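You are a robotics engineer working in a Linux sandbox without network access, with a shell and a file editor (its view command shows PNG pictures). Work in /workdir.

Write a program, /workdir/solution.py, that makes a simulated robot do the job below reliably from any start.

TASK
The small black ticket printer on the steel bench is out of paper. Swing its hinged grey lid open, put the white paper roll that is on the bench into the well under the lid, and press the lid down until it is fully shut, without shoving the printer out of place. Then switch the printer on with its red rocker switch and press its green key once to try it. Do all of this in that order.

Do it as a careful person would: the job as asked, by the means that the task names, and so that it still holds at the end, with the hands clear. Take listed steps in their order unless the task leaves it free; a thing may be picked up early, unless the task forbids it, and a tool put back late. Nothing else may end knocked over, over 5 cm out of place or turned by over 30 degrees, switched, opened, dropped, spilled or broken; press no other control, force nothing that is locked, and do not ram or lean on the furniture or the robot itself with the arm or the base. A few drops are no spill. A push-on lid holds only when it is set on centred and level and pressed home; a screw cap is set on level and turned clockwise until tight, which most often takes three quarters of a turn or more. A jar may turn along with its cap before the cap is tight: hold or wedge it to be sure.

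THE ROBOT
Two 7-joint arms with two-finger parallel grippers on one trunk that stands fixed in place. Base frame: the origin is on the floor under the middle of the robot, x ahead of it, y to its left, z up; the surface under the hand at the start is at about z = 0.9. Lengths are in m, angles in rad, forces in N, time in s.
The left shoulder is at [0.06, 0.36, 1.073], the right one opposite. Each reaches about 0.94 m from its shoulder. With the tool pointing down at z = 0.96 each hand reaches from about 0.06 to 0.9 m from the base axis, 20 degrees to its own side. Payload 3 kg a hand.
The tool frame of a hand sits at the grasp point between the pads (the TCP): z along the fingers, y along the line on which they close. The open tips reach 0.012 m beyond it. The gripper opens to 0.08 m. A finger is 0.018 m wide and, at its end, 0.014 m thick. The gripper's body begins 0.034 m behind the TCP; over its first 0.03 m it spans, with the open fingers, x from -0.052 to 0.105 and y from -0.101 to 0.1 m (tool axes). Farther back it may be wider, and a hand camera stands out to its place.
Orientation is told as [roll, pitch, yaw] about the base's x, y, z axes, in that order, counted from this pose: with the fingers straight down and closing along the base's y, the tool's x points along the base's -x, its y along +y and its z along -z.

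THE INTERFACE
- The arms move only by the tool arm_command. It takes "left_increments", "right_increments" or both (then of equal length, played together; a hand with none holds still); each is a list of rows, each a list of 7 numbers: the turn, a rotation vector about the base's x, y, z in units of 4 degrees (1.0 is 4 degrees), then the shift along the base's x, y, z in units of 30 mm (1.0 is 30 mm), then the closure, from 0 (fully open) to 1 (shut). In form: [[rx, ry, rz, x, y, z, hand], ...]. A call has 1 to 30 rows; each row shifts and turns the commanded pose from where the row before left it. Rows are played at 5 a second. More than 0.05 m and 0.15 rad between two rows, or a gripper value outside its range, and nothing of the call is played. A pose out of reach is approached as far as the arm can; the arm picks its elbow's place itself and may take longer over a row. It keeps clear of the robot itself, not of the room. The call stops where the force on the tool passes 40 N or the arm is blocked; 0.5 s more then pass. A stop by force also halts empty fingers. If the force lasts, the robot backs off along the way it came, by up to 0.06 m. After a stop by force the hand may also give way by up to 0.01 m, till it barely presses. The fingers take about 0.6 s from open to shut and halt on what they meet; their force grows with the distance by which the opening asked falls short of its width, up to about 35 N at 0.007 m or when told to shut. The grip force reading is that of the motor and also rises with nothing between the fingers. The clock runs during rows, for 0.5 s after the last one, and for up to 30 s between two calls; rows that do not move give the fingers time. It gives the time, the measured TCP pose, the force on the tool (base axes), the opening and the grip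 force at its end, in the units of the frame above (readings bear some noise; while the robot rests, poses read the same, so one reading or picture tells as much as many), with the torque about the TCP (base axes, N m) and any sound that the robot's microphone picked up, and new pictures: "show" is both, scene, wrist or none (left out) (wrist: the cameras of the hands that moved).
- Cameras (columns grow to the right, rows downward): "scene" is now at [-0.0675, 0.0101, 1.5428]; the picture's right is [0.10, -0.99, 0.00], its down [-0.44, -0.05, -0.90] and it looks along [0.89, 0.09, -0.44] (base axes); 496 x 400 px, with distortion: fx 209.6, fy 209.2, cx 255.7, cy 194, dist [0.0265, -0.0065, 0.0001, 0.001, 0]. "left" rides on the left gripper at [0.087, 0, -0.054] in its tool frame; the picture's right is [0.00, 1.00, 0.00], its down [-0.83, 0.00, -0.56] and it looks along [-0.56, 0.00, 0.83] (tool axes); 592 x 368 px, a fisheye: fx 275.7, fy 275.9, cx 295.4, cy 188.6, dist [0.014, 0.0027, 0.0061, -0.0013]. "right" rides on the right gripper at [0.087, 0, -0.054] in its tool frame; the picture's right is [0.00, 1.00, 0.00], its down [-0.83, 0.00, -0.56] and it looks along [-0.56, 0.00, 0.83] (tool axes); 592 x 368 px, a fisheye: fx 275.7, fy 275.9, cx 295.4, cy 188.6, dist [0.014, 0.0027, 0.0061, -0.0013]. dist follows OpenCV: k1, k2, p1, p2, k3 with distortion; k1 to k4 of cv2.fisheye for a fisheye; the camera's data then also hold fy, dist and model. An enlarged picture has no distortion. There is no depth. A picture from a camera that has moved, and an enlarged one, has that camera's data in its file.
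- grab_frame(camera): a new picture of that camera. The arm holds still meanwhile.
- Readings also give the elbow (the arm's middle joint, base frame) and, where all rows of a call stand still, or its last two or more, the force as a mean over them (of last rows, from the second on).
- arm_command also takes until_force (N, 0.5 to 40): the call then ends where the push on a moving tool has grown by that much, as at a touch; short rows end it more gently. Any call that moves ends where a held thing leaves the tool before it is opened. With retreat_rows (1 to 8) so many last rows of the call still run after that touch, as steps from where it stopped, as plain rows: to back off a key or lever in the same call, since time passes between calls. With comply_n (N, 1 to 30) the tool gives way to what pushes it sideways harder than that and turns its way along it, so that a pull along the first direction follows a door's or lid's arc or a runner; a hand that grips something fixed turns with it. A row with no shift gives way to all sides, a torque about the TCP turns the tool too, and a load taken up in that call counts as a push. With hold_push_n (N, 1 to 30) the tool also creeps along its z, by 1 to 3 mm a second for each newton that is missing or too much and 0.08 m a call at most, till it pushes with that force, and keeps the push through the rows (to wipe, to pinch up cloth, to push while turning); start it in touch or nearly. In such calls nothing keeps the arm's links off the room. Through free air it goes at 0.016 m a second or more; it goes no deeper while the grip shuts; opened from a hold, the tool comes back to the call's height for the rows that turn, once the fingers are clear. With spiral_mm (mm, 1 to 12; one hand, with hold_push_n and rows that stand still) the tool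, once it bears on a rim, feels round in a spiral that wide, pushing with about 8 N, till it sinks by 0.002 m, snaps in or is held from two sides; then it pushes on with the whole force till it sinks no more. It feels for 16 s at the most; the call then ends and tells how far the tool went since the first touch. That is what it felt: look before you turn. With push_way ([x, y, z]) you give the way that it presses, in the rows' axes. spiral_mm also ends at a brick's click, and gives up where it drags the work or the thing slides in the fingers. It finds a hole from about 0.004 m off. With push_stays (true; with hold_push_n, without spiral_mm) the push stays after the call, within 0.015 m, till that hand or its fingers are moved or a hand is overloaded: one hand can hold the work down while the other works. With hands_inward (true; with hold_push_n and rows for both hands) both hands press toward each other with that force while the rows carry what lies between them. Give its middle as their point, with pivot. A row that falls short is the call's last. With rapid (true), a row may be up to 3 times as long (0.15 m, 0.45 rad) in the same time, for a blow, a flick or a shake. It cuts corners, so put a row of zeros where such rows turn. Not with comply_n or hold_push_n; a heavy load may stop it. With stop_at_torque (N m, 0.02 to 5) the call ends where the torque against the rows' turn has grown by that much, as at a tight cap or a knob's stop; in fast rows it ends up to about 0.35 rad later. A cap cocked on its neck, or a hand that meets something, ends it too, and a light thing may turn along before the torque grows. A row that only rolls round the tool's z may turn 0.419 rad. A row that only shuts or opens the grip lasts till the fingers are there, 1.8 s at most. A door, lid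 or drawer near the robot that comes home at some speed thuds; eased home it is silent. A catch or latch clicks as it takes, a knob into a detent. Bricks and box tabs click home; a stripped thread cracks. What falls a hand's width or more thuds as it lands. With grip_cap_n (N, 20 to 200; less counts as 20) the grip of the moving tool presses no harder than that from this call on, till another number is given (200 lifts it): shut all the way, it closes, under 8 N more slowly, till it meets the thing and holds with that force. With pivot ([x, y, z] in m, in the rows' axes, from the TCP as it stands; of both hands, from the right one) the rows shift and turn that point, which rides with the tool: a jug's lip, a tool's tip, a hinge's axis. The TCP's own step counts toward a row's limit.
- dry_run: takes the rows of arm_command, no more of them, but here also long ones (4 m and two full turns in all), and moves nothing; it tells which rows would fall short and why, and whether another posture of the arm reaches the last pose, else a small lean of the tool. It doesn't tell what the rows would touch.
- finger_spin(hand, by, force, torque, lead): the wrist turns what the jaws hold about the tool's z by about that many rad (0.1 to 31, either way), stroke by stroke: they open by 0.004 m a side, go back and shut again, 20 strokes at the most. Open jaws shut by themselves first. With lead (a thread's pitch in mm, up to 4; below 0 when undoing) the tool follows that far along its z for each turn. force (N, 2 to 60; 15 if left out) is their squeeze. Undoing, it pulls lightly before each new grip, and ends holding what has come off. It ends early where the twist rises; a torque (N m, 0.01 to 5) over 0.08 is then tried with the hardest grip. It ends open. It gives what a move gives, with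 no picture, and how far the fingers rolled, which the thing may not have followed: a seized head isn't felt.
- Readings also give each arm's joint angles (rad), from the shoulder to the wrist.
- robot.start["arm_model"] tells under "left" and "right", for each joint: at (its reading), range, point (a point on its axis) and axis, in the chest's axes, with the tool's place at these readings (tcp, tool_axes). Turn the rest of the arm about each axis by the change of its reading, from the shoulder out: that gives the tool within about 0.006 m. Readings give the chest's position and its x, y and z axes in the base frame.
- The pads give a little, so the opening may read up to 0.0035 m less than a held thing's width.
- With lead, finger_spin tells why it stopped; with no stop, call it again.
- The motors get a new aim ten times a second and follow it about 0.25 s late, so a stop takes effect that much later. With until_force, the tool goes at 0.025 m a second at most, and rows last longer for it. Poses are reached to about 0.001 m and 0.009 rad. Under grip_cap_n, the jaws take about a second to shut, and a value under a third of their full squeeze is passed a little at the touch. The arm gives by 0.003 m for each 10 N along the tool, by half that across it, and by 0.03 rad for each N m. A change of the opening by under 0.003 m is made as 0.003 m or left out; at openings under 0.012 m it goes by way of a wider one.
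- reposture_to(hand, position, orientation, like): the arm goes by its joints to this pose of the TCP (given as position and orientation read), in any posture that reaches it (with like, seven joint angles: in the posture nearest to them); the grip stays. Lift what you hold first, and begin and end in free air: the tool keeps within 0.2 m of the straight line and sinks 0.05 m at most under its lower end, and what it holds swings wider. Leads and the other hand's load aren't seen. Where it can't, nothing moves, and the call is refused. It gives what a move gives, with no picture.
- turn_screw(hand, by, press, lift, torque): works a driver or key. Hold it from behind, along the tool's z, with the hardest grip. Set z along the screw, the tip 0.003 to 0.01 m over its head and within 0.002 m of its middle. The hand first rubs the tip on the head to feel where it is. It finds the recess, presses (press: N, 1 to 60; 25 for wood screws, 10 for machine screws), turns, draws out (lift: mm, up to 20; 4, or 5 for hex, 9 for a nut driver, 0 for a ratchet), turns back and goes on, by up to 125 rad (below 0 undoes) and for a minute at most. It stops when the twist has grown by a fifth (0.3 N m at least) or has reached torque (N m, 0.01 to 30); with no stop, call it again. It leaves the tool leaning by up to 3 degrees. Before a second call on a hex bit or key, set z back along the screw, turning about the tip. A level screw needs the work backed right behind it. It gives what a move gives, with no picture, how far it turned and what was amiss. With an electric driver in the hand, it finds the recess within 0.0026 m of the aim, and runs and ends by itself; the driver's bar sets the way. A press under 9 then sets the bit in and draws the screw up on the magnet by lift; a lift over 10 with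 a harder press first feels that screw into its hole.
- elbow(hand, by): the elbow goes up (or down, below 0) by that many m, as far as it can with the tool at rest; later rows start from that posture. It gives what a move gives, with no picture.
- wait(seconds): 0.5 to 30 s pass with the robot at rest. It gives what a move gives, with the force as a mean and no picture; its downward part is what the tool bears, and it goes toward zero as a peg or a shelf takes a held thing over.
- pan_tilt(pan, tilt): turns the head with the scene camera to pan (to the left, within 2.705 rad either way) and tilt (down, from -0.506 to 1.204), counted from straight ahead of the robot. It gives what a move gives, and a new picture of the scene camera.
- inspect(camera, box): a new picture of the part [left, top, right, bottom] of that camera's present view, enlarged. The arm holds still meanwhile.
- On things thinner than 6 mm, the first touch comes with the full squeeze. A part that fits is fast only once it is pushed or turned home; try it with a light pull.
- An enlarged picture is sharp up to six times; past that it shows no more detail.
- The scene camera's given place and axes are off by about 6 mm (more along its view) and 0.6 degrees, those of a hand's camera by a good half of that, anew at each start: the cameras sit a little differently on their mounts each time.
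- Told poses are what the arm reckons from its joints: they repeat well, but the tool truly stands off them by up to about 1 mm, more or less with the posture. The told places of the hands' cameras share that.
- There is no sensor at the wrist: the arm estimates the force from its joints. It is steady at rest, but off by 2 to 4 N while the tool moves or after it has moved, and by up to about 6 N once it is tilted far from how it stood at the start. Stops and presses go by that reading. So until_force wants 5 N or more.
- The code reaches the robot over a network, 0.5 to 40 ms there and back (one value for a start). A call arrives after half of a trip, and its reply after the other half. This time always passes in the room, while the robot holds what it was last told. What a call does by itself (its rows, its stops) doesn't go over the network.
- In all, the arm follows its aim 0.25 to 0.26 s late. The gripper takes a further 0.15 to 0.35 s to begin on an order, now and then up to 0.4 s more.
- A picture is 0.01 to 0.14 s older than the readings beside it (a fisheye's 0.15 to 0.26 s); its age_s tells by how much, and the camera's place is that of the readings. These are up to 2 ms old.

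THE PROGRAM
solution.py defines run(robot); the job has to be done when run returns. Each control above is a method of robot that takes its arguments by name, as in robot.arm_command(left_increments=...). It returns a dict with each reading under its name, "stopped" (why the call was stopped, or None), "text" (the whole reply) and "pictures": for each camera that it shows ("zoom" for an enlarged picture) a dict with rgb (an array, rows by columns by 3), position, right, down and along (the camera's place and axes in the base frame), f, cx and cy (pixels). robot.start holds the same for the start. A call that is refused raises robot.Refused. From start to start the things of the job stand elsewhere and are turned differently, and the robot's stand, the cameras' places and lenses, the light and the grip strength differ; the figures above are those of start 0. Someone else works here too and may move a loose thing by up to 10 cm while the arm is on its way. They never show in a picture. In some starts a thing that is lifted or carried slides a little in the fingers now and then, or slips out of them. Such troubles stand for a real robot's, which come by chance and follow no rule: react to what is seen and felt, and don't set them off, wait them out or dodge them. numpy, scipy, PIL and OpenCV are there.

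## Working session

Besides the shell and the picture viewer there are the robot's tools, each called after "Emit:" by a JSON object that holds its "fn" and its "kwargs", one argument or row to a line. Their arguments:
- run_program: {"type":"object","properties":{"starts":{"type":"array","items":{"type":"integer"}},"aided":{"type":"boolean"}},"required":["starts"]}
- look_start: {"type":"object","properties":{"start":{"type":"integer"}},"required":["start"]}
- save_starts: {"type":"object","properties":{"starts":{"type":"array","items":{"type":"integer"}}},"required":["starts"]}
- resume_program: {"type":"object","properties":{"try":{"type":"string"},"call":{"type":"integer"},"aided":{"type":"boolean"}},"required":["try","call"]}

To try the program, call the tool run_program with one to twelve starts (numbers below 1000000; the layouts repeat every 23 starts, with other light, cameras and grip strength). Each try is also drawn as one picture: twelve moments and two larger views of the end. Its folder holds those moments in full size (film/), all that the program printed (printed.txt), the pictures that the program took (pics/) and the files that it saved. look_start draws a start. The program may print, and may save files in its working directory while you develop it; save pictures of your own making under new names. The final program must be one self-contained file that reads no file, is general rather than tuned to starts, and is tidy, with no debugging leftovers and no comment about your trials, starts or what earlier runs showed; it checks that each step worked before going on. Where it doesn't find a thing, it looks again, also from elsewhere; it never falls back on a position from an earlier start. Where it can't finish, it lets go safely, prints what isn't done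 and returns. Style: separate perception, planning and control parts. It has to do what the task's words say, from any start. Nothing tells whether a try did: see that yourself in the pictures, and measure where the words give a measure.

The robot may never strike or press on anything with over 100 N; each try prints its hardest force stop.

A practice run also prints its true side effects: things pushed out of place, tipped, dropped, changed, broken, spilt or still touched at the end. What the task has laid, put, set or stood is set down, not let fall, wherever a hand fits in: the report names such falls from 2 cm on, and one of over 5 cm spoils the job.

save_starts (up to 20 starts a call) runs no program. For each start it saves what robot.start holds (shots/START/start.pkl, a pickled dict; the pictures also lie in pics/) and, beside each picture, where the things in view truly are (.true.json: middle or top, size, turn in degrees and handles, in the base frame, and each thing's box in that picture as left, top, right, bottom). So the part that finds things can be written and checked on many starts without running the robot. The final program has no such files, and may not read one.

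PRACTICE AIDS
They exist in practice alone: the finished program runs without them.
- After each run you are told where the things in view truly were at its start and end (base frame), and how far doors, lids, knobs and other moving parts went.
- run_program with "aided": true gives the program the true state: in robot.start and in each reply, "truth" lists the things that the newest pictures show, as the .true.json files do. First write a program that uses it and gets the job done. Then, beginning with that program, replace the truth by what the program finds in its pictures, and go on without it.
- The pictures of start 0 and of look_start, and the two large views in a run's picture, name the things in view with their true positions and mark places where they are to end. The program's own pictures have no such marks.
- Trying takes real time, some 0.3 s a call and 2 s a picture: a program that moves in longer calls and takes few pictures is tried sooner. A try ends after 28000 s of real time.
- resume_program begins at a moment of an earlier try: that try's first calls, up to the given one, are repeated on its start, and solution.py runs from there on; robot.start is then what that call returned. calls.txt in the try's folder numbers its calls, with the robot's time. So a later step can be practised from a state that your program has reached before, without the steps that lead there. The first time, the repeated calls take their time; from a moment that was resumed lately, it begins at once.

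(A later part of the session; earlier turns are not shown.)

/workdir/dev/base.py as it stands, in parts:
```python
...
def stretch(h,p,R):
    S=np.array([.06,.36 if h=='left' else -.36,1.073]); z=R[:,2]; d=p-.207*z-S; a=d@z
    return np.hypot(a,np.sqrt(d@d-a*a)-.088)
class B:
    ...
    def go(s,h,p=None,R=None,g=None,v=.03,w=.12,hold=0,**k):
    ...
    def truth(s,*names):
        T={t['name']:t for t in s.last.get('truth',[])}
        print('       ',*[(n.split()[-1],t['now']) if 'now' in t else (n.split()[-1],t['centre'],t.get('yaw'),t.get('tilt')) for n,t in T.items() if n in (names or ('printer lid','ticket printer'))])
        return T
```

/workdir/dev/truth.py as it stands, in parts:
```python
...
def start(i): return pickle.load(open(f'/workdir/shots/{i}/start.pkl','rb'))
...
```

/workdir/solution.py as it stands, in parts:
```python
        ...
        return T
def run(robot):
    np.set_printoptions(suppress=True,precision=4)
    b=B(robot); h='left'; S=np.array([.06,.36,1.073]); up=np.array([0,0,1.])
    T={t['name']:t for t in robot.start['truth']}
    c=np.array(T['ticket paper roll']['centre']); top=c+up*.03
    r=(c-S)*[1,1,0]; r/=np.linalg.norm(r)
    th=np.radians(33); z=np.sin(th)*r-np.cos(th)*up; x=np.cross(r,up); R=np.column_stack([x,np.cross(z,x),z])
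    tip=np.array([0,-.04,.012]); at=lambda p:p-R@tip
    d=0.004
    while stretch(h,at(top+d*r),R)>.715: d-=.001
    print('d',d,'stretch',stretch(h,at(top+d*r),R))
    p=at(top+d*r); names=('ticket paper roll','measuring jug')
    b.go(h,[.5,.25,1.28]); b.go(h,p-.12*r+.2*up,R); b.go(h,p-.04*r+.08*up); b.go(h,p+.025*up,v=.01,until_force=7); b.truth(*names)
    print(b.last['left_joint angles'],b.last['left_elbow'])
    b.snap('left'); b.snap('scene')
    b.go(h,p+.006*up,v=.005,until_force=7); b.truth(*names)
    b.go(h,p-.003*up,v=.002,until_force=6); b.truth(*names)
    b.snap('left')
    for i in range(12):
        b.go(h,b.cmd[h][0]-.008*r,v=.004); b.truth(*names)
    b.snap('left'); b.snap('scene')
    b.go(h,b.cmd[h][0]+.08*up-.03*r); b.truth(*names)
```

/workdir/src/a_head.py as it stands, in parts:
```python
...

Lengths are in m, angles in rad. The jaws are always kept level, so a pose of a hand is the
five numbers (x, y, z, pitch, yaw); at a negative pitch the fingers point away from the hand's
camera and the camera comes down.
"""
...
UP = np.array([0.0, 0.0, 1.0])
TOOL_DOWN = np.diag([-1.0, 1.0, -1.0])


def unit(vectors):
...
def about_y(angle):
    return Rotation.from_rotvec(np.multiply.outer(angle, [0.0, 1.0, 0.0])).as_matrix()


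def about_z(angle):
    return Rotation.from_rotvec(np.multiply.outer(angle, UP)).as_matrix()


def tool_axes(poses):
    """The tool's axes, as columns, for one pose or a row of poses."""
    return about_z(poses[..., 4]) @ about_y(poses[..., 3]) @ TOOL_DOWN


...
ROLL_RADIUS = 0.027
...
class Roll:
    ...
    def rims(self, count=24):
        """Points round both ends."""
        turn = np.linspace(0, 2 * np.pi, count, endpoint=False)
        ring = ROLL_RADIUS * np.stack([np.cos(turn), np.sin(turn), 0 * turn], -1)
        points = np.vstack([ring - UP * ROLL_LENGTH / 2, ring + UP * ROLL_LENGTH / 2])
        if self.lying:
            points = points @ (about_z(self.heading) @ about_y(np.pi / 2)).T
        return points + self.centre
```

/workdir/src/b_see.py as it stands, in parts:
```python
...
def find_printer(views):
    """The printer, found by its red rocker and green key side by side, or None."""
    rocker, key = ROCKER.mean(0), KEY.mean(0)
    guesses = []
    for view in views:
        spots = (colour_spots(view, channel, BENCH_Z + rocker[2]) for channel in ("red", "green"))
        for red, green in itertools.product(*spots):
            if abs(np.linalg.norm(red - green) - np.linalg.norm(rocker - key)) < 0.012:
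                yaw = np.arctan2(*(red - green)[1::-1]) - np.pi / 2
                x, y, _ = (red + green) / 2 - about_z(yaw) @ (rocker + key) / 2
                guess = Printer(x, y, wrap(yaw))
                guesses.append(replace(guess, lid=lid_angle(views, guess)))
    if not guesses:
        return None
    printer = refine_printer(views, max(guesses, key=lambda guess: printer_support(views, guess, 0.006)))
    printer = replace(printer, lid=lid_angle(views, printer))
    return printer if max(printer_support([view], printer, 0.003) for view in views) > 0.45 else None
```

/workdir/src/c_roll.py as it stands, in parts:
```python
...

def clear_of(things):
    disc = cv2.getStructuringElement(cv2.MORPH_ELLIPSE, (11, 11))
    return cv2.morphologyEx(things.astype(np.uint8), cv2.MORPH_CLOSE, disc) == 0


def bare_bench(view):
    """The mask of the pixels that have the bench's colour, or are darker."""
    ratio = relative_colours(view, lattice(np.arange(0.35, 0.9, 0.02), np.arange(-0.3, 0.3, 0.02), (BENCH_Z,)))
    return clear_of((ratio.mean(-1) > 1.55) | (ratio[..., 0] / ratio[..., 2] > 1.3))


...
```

```bash
cd /workdir && cat > /tmp/e2.py <<'EOF'
import sys; sys.path.insert(0,'dev'); from sub import sub, between
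sub('c_roll.py',('''def clear_of(things):
    disc = cv2.getStructuringElement(cv2.MORPH_ELLIPSE, (11, 11))
''','''def clear_of(things, narrowest):
    """What is left beside some things in a picture, without gaps under so many pixels wide."""
    disc = cv2.getStructuringElement(cv2.MORPH_ELLIPSE, (narrowest, narrowest))
'''),('ratio[..., 2] > 1.3))','ratio[..., 2] > 1.3), 11)'),('> 0.08)\n','> 0.055, 21)\n'))

sub('a_head.py',('''Lengths are in m, angles in rad. The jaws are always kept level, so a pose of a hand is the
five numbers (x, y, z, pitch, yaw); at a negative pitch the fingers point away from the hand's
camera and the camera comes down.''','''Lengths are in m, angles in rad. A pose of a hand is the six numbers (x, y, z, lean, pitch, yaw),
as the robot reads them. With no lean the jaws are level; at a negative pitch the fingers point
away from the hand's camera and the camera comes down.'''),
('''TOOL_DOWN = np.diag([-1.0, 1.0, -1.0])
''','''TOOL_DOWN = np.diag([-1.0, 1.0, -1.0])
LEAN, PITCH, YAW = 3, 4, 5
'''),
('''def tool_axes(poses):
    """The tool's axes, as columns, for one pose or a row of poses."""
    return about_z(poses[..., 4]) @ about_y(poses[..., 3]) @ TOOL_DOWN
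''','''def bearing(vectors):
    return np.arctan2(vectors[..., 1], vectors[..., 0])


def level(bearings):
    """The level directions with these bearings."""
    return np.stack([np.cos(bearings), np.sin(bearings), 0 * bearings], -1)


def make_pose(point, pitch=0.0, yaw=0.0, lean=0.0):
    return np.array([*point, lean, pitch, yaw])


def tool_axes(poses):
    """The tool's axes, as columns, for one pose or a row of poses."""
    return Rotation.from_euler("xyz", poses[..., 3:]).as_matrix() @ TOOL_DOWN
'''),
('''        turn = np.linspace(0, 2 * np.pi, count, endpoint=False)
        ring = ROLL_RADIUS * np.stack([np.cos(turn), np.sin(turn), 0 * turn], -1)
''','''        ring = ROLL_RADIUS * level(np.linspace(0, 2 * np.pi, count, endpoint=False))
'''))
sub('b_see.py',('yaw = np.arctan2(*(red - green)[1::-1]) - np.pi / 2','yaw = bearing(red - green) - np.pi / 2'))
EOF
python /tmp/e2.py; sed -i 's/^def run(robot):/def run(robot):/' dev/exp_drag.py; cat > dev/exp_drag.py <<'EOF'
def run(robot):
    np.set_printoptions(suppress=True,precision=4)
    b=B(robot); b.g['left']=0.; h='left'; S=np.array([.06,.36,1.073]); up=np.array([0,0,1.])
    names=('ticket paper roll','measuring jug')
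    tip=np.array([0,-.04,.012])
    def pose(p,lim=.712):
        r=(p-S)*[1,1,0]; r/=np.linalg.norm(r)
        for a in range(10,35):
            th=np.radians(a); z=np.sin(th)*r-np.cos(th)*up; x=np.cross(r,up); R=np.column_stack([x,np.cross(z,x),z])
            if stretch(h,p-R@tip,R)<lim: break
        return p-R@tip,R
    T={t['name']:t for t in robot.start['truth']}
    for k,(extra,v) in enumerate(((.0015,.005),(.003,.005),(.001,.012))):
        c=np.array(T['ticket paper roll']['centre']); top=c+up*.03
        r=(c-S)*[1,1,0]; r/=np.linalg.norm(r)
        top=top+r*(-.004 if k==0 else .004)
        p,R=pose(top); print('--- extra',extra,'stretch',stretch(h,p,R))
        if k==0: b.go(h,[.5,.25,1.28]); b.go(h,p-.12*r+.2*up,R); b.go(h,p-.04*r+.08*up)
        b.go(h,p+.012*up,R,v=.01,until_force=7)
        b.go(h,p-.005*up,v=.002,until_force=6); b.truth(*names)
        dz=b.cmd[h][0][2]-p[2]-extra; print('dz',dz)
        b.go(h,p+dz*up,v=.002,hold=2)
        w=np.array([-.92,-.39,0])
        for i in range(1,4):
            q,R=pose(top+w*.013*i); b.go(h,q+dz*up,R,v=v); T=b.truth(*names)
        b.go(h,b.cmd[h][0]+.02*up); T=b.truth(*names)
EOF
cat dev/base.py dev/exp_drag.py > solution.py
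```

```text
(no output)
```

Emit:
{"fn": "run_program", "kwargs": {
  "starts": [7,19],
  "aided": true
}}

```text
start 7: the program ran to its end; ended at 34 s after 24 calls; force stops 0; side effects: none; picture: runs/015_start7/film.png
truly, at the start (base frame, m): printer lid middle [0.78, -0.11, 0.979], turned to -0.0 degrees (shut 0.0, open 100.0); ticket paper roll middle [0.954, 0.064, 0.93], turned 21.0 degrees; printer power switch middle [0.684, -0.075, 0.975], turned to 8.0 degrees (shut 8.0, open -8.0); green print key middle [0.684, -0.14, 0.974], slid to -0.0 (shut 0.0, open 0.004); measuring jug middle [0.57, 0.285, 0.972], turned -110.0 degrees; price checker switch middle [0.947, 0.255, 1.12], turned to -8.0 degrees (shut 8.0, open -8.0); ticket printer middle [0.747, -0.11, 0.937], turned -90.0 degrees; pine disinfectant bottle middle [0.695, 0.44, 0.934], turned 74.0 degrees
truly, at the end (base frame, m): printer lid middle [0.78, -0.11, 0.979], turned to -0.0 degrees (shut 0.0, open 100.0); ticket paper roll middle [0.847, 0.019, 0.93], turned 15.0 degrees; printer power switch middle [0.684, -0.075, 0.975], turned to 8.0 degrees (shut 8.0, open -8.0); green print key middle [0.684, -0.14, 0.974], slid to -0.0 (shut 0.0, open 0.004); ticket printer middle [0.747, -0.11, 0.937], turned -90.0 degrees; ticket printer cord middle [0.916, -0.217, 0.945]; price checker switch middle [0.947, 0.255, 1.12], turned to -8.0 degrees (shut 8.0, open -8.0); ticket printer plug middle [0.969, -0.26, 1.06], turned -90.0 degrees; measuring jug middle [0.57, 0.285, 0.972], turned -110.0 degrees; cream cap middle [0.778, 0.416, 0.934], turned 74.0 degrees; pine disinfectant bottle middle [0.882, 0.46, 0.992], turned -116.0 degrees; pine disinfectant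 bottle middle [0.695, 0.44, 0.934], turned 74.0 degrees; cream cap middle [0.882, 0.46, 1.079], turned -116.0 degrees
truly, parts that move: printer lid turns from 0 (shut) to 100 (open) degrees: -0 at the start, -0 to -0 on the way, -0 at the end; printer power switch turns from 8 (shut) to -8 (open) degrees: 8 at the start, 8 to 8 on the way, 8 at the end; green print key slides from 0 (shut) to 4 (open) mm: -0 at the start, -0 to -0 on the way, -0 at the end; price checker switch turns from 8 (shut) to -8 (open) degrees: -8 at the start, -8 to -8 on the way, -8 at the end
 0)
dz -0.0028930797686792494
l t 22.0 p [0.8826, 0.062, 0.9545] ('e', [-0.2, 0.2, 2.7]) o [-25.   0.  70.] F [2.03, -0.03, 3.08] w 0.0801 0.1 q4 0.798 
l t 23.1 p [0.8714, 0.0587, 0.9567] ('e', [0.6, 1.6, 2.7]) o [-21.  -0.  69.] F [2.9, 1.6, 2.9] w 0.0801 0.1 q4 0.794 
        ('roll', [0.907, 0.045, 0.93], 19.0, 0) ('jug', [0.57, 0.285, 0.972], -110.0, 0)
l t 24.3 p [0.8588, 0.0539, 0.9588] ('e', [-0.1, 1.4, 2.6]) o [-18.  -0.  69.] F [2.3, 0.9, 5.1] w 0.0801 0.0 q4 0.812 
        ('roll', [0.895, 0.04, 0.93], 18.0, 0) ('jug', [0.57, 0.285, 0.972], -110.0, 0)
l t 25.4 p [0.8472, 0.0486, 0.961] ('e', [0.1, 0.8, 2.7]) o [-15.  -0.  68.] F [1.5, 1.7, 4.7] w 0.0801 0.1 q4 0.799 
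        ('roll', [0.883, 0.035, 0.93], 17.0, 0) ('jug', [0.57, 0.285, 0.972], -110.0, 0)
l t 26.3 p [0.8462, 0.0488, 0.9773] ('e', [-0.9, 1.0, -1.0]) o [-15.  -0.  68.] F [0.4, 0.4, -0.6] w 0.0801 0.0 q4 0.749 
        ('roll', [0.883, 0.035, 0.93], 17.0, 0) ('jug', [0.57, 0.285, 0.972], -110.0, 0)
--- extra 0.001 stretch 0.7115397671441112
l t 27.1 p [0.8473, 0.0495, 0.9729] ('e', [-0.6, 0.6, -0.3]) o [-15.  -0.  68.] F [0.5, -0.9, -0.6] w 0.0801 0.0 q4 0.752 
l t 29.5 p [0.8483, 0.0491, 0.9614] ('e', [0.4, 0.2, 5.2]) o [-15.  -0.  68.] F [0.7, -0.1, -0.3] w 0.0801 0.0 q4 0.785 stopped in row 9 (left hand): the force on the tool changed by as much as was asked; the commanded pose now lies on the row's line, as far along as the tool got
        ('roll', [0.884, 0.034, 0.93], 17.0, 0) ('jug', [0.57, 0.285, 0.972], -110.0, 0)
dz -0.0008383481113680693
l t 30.6 p [0.8474, 0.0491, 0.9614] ('e', [-0.5, 0.2, 1.0]) o [-15.   0.  68.] F [1.54, 0.0, 2.02] w 0.0801 0.1 q4 0.78 
l t 31.6 p [0.8349, 0.0449, 0.9632] ('e', [-1.3, 0.7, 1.3]) o [-13.   0.  68.] F [3.2, 0.6, 1.6] w 0.0801 0.0 q4 0.799 
        ('roll', [0.871, 0.03, 0.93], 17.0, 0) ('jug', [0.57, 0.285, 0.972], -110.0, 0)
l t 32.5 p [0.8238, 0.04, 0.9652] ('e', [-0.8, 0.6, 1.2]) o [-10.   0.  67.] F [3.3, 0.7, 2.4] w 0.0801 0.1 q4 0.778 
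        ('roll', [0.859, 0.025, 0.93], 16.0, 0) ('jug', [0.57, 0.285, 0.972], -110.0, 0)
l t 33.4 p [0.812, 0.0349, 0.9652] ('e', [-0.8, 0.1, 1.2]) o [-10.   0.  67.] F [2.3, 1.2, 3.9] w 0.0801 0.0 q4 0.908 
        ('roll', [0.847, 0.019, 0.93], 15.0, 0) ('jug', [0.57, 0.285, 0.972], -110.0, 0)
l t 34.3 p [0.8116, 0.035, 0.9832] ('e', [-1.2, 0.2, -0.8]) o [-9.  0. 67.] F [1.1, 0.8, -0.1] w 0.0801 0.0 q4 0.864 
        ('roll', [0.847, 0.019, 0.93], 15.0, 0) ('jug', [0.57, 0.285, 0.972], -110.0, 0)

start 19: the program ran to its end; ended at 35 s after 24 calls; force stops 0; side effects: none; picture: runs/015_start19/film.png
truly, at the start (base frame, m): printer lid middle [0.83, -0.16, 0.979], turned to -0.0 degrees (shut 0.0, open 100.0); ticket paper roll middle [0.969, 0.126, 0.93], turned -107.0 degrees; printer power switch middle [0.734, -0.125, 0.975], turned to 8.0 degrees (shut 8.0, open -8.0); green print key middle [0.734, -0.19, 0.974], slid to -0.0 (shut 0.0, open 0.004); measuring jug middle [0.62, 0.235, 0.972], turned -110.0 degrees; ticket printer middle [0.797, -0.16, 0.937], turned -90.0 degrees
truly, at the end (base frame, m): printer lid middle [0.83, -0.16, 0.979], turned to -0.0 degrees (shut 0.0, open 100.0); ticket paper roll middle [0.864, 0.08, 0.93], turned -113.0 degrees; printer power switch middle [0.734, -0.125, 0.975], turned to 8.0 degrees (shut 8.0, open -8.0); green print key middle [0.734, -0.19, 0.974], slid to -0.0 (shut 0.0, open 0.004); price checker switch middle [0.997, 0.205, 1.12], turned to -8.0 degrees (shut 8.0, open -8.0); measuring jug middle [0.62, 0.235, 0.972], turned -110.0 degrees; ticket printer middle [0.797, -0.16, 0.937], turned -90.0 degrees; cream cap middle [0.828, 0.366, 0.934], turned 74.0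 degrees; pine disinfectant bottle middle [0.745, 0.389, 0.934], turned 74.0 degrees; pine disinfectant bottle middle [0.932, 0.41, 0.992], turned -116.0 degrees; cream cap middle [0.842, 0.437, 0.934], turned -106.0 degrees; ticket printer cord middle [0.966, -0.267, 0.945]; pine disinfectant bottle middle [0.759, 0.461, 0.934], turned -106.0 degrees; cream cap middle [0.847, 0.512, 0.934], turned -105.0 degrees; ticket printer plug middle [1.019, -0.31, 1.06], turned -90.0 degrees
truly, parts that move: printer lid turns from 0 (shut) to 100 (open) degrees: -0 at the start, -0 to -0 on the way, -0 at the end; printer power switch turns from 8 (shut) to -8 (open) degrees: 8 at the start, 8 to 8 on the way, 8 at the end; green print key slides from 0 (shut) to 4 (open) mm: -0 at the start, -0 to -0 on the way, -0 at the end; price checker switch turns from 8 (shut) to -8 (open) degrees: -8 at the start, -8 to -8 on the way, -8 at the end
 0)
dz -0.0013168131018584913
l t 22.4 p [0.8978, 0.1208, 0.957] ('e', [-0.1, -0.5, 2.9]) o [-23.   0.  74.] F [1.83, -1.86, 5.57] w 0.08 0.1 q4 0.778 
l t 23.6 p [0.8861, 0.1171, 0.9589] ('e', [0.2, 0.5, 2.6]) o [-20.   0.  74.] F [3.8, -1.3, 5.4] w 0.08 0.1 q4 0.813 
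        ('roll', [0.924, 0.106, 0.93], -110.0, 0) ('jug', [0.62, 0.235, 0.972], -110.0, 0)
l t 24.7 p [0.8737, 0.1121, 0.961] ('e', [-0.3, 0.2, 2.5]) o [-17.   0.  73.] F [3.3, -1.1, 6.4] w 0.08 0.1 q4 0.819 
        ('roll', [0.912, 0.1, 0.93], -111.0, 0) ('jug', [0.62, 0.235, 0.972], -110.0, 0)
l t 25.9 p [0.8627, 0.1072, 0.9632] ('e', [0.5, -0.0, 2.6]) o [-14.  -0.  73.] F [2.2, -1.1, 4.7] w 0.08 0.1 q4 0.81 
        ('roll', [0.901, 0.095, 0.93], -111.0, 0) ('jug', [0.62, 0.235, 0.972], -110.0, 0)
l t 26.7 p [0.862, 0.1073, 0.9798] ('e', [-0.2, 0.1, -0.8]) o [-14.  -0.  73.] F [1.8, -0.4, 0.0] w 0.08 0.1 q4 0.756 
        ('roll', [0.901, 0.095, 0.93], -111.0, 0) ('jug', [0.62, 0.235, 0.972], -110.0, 0)
--- extra 0.001 stretch 0.711890330521492
l t 27.6 p [0.8644, 0.1067, 0.9734] ('e', [-0.6, 0.4, -0.6]) o [-14.  -0.  73.] F [2.2, 0.1, -0.3] w 0.08 0.1 q4 0.717 
l t 29.9 p [0.8654, 0.1065, 0.9638] ('e', [0.4, 0.2, 6.8]) o [-14.  -0.  73.] F [0.8, 0.1, 2.2] w 0.08 0.1 q4 0.728 stopped in row 9 (left hand): the force on the tool changed by as much as was asked; the commanded pose now lies on the row's line, as far along as the tool got
        ('roll', [0.901, 0.095, 0.93], -111.0, 0) ('jug', [0.62, 0.235, 0.972], -110.0, 0)
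dz 0.0008333271086746761
l t 31.1 p [0.8645, 0.1065, 0.9635] ('e', [-0.5, 0.2, 0.7]) o [-14.  -0.  73.] F [1.36, -0.06, 2.95] w 0.08 0.0 q4 0.749 
l t 32.0 p [0.8528, 0.101, 0.9648] ('e', [-0.5, -0.6, 0.5]) o [-12.   0.  72.] F [2.4, 0.8, 3.0] w 0.08 0.2 q4 0.803 
        ('roll', [0.889, 0.09, 0.93], -112.0, 0) ('jug', [0.62, 0.235, 0.972], -110.0, 0)
l t 32.9 p [0.8407, 0.0966, 0.9663] ('e', [-0.9, -0.3, 0.6]) o [-10.   0.  71.] F [0.0, 0.4, 4.2] w 0.08 0.1 q4 0.857 
        ('roll', [0.877, 0.085, 0.93], -113.0, 0) ('jug', [0.62, 0.235, 0.972], -110.0, 0)
l t 33.9 p [0.8286, 0.092, 0.9665] ('e', [-1.2, -0.2, 0.8]) o [-10.   0.  71.] F [0.5, 0.4, 3.1] w 0.08 0.1 q4 0.97 
        ('roll', [0.865, 0.08, 0.93], -113.0, 0) ('jug', [0.62, 0.235, 0.972], -110.0, 0)
l t 34.8 p [0.8286, 0.0916, 0.9848] ('e', [-1.2, -0.6, -0.9]) o [-10.   0.  71.] F [0.3, -1.0, -0.3] w 0.08 0.1 q4 0.93 
        ('roll', [0.864, 0.08, 0.93], -113.0, 0) ('jug', [0.62, 0.235, 0.972], -110.0, 0)
```

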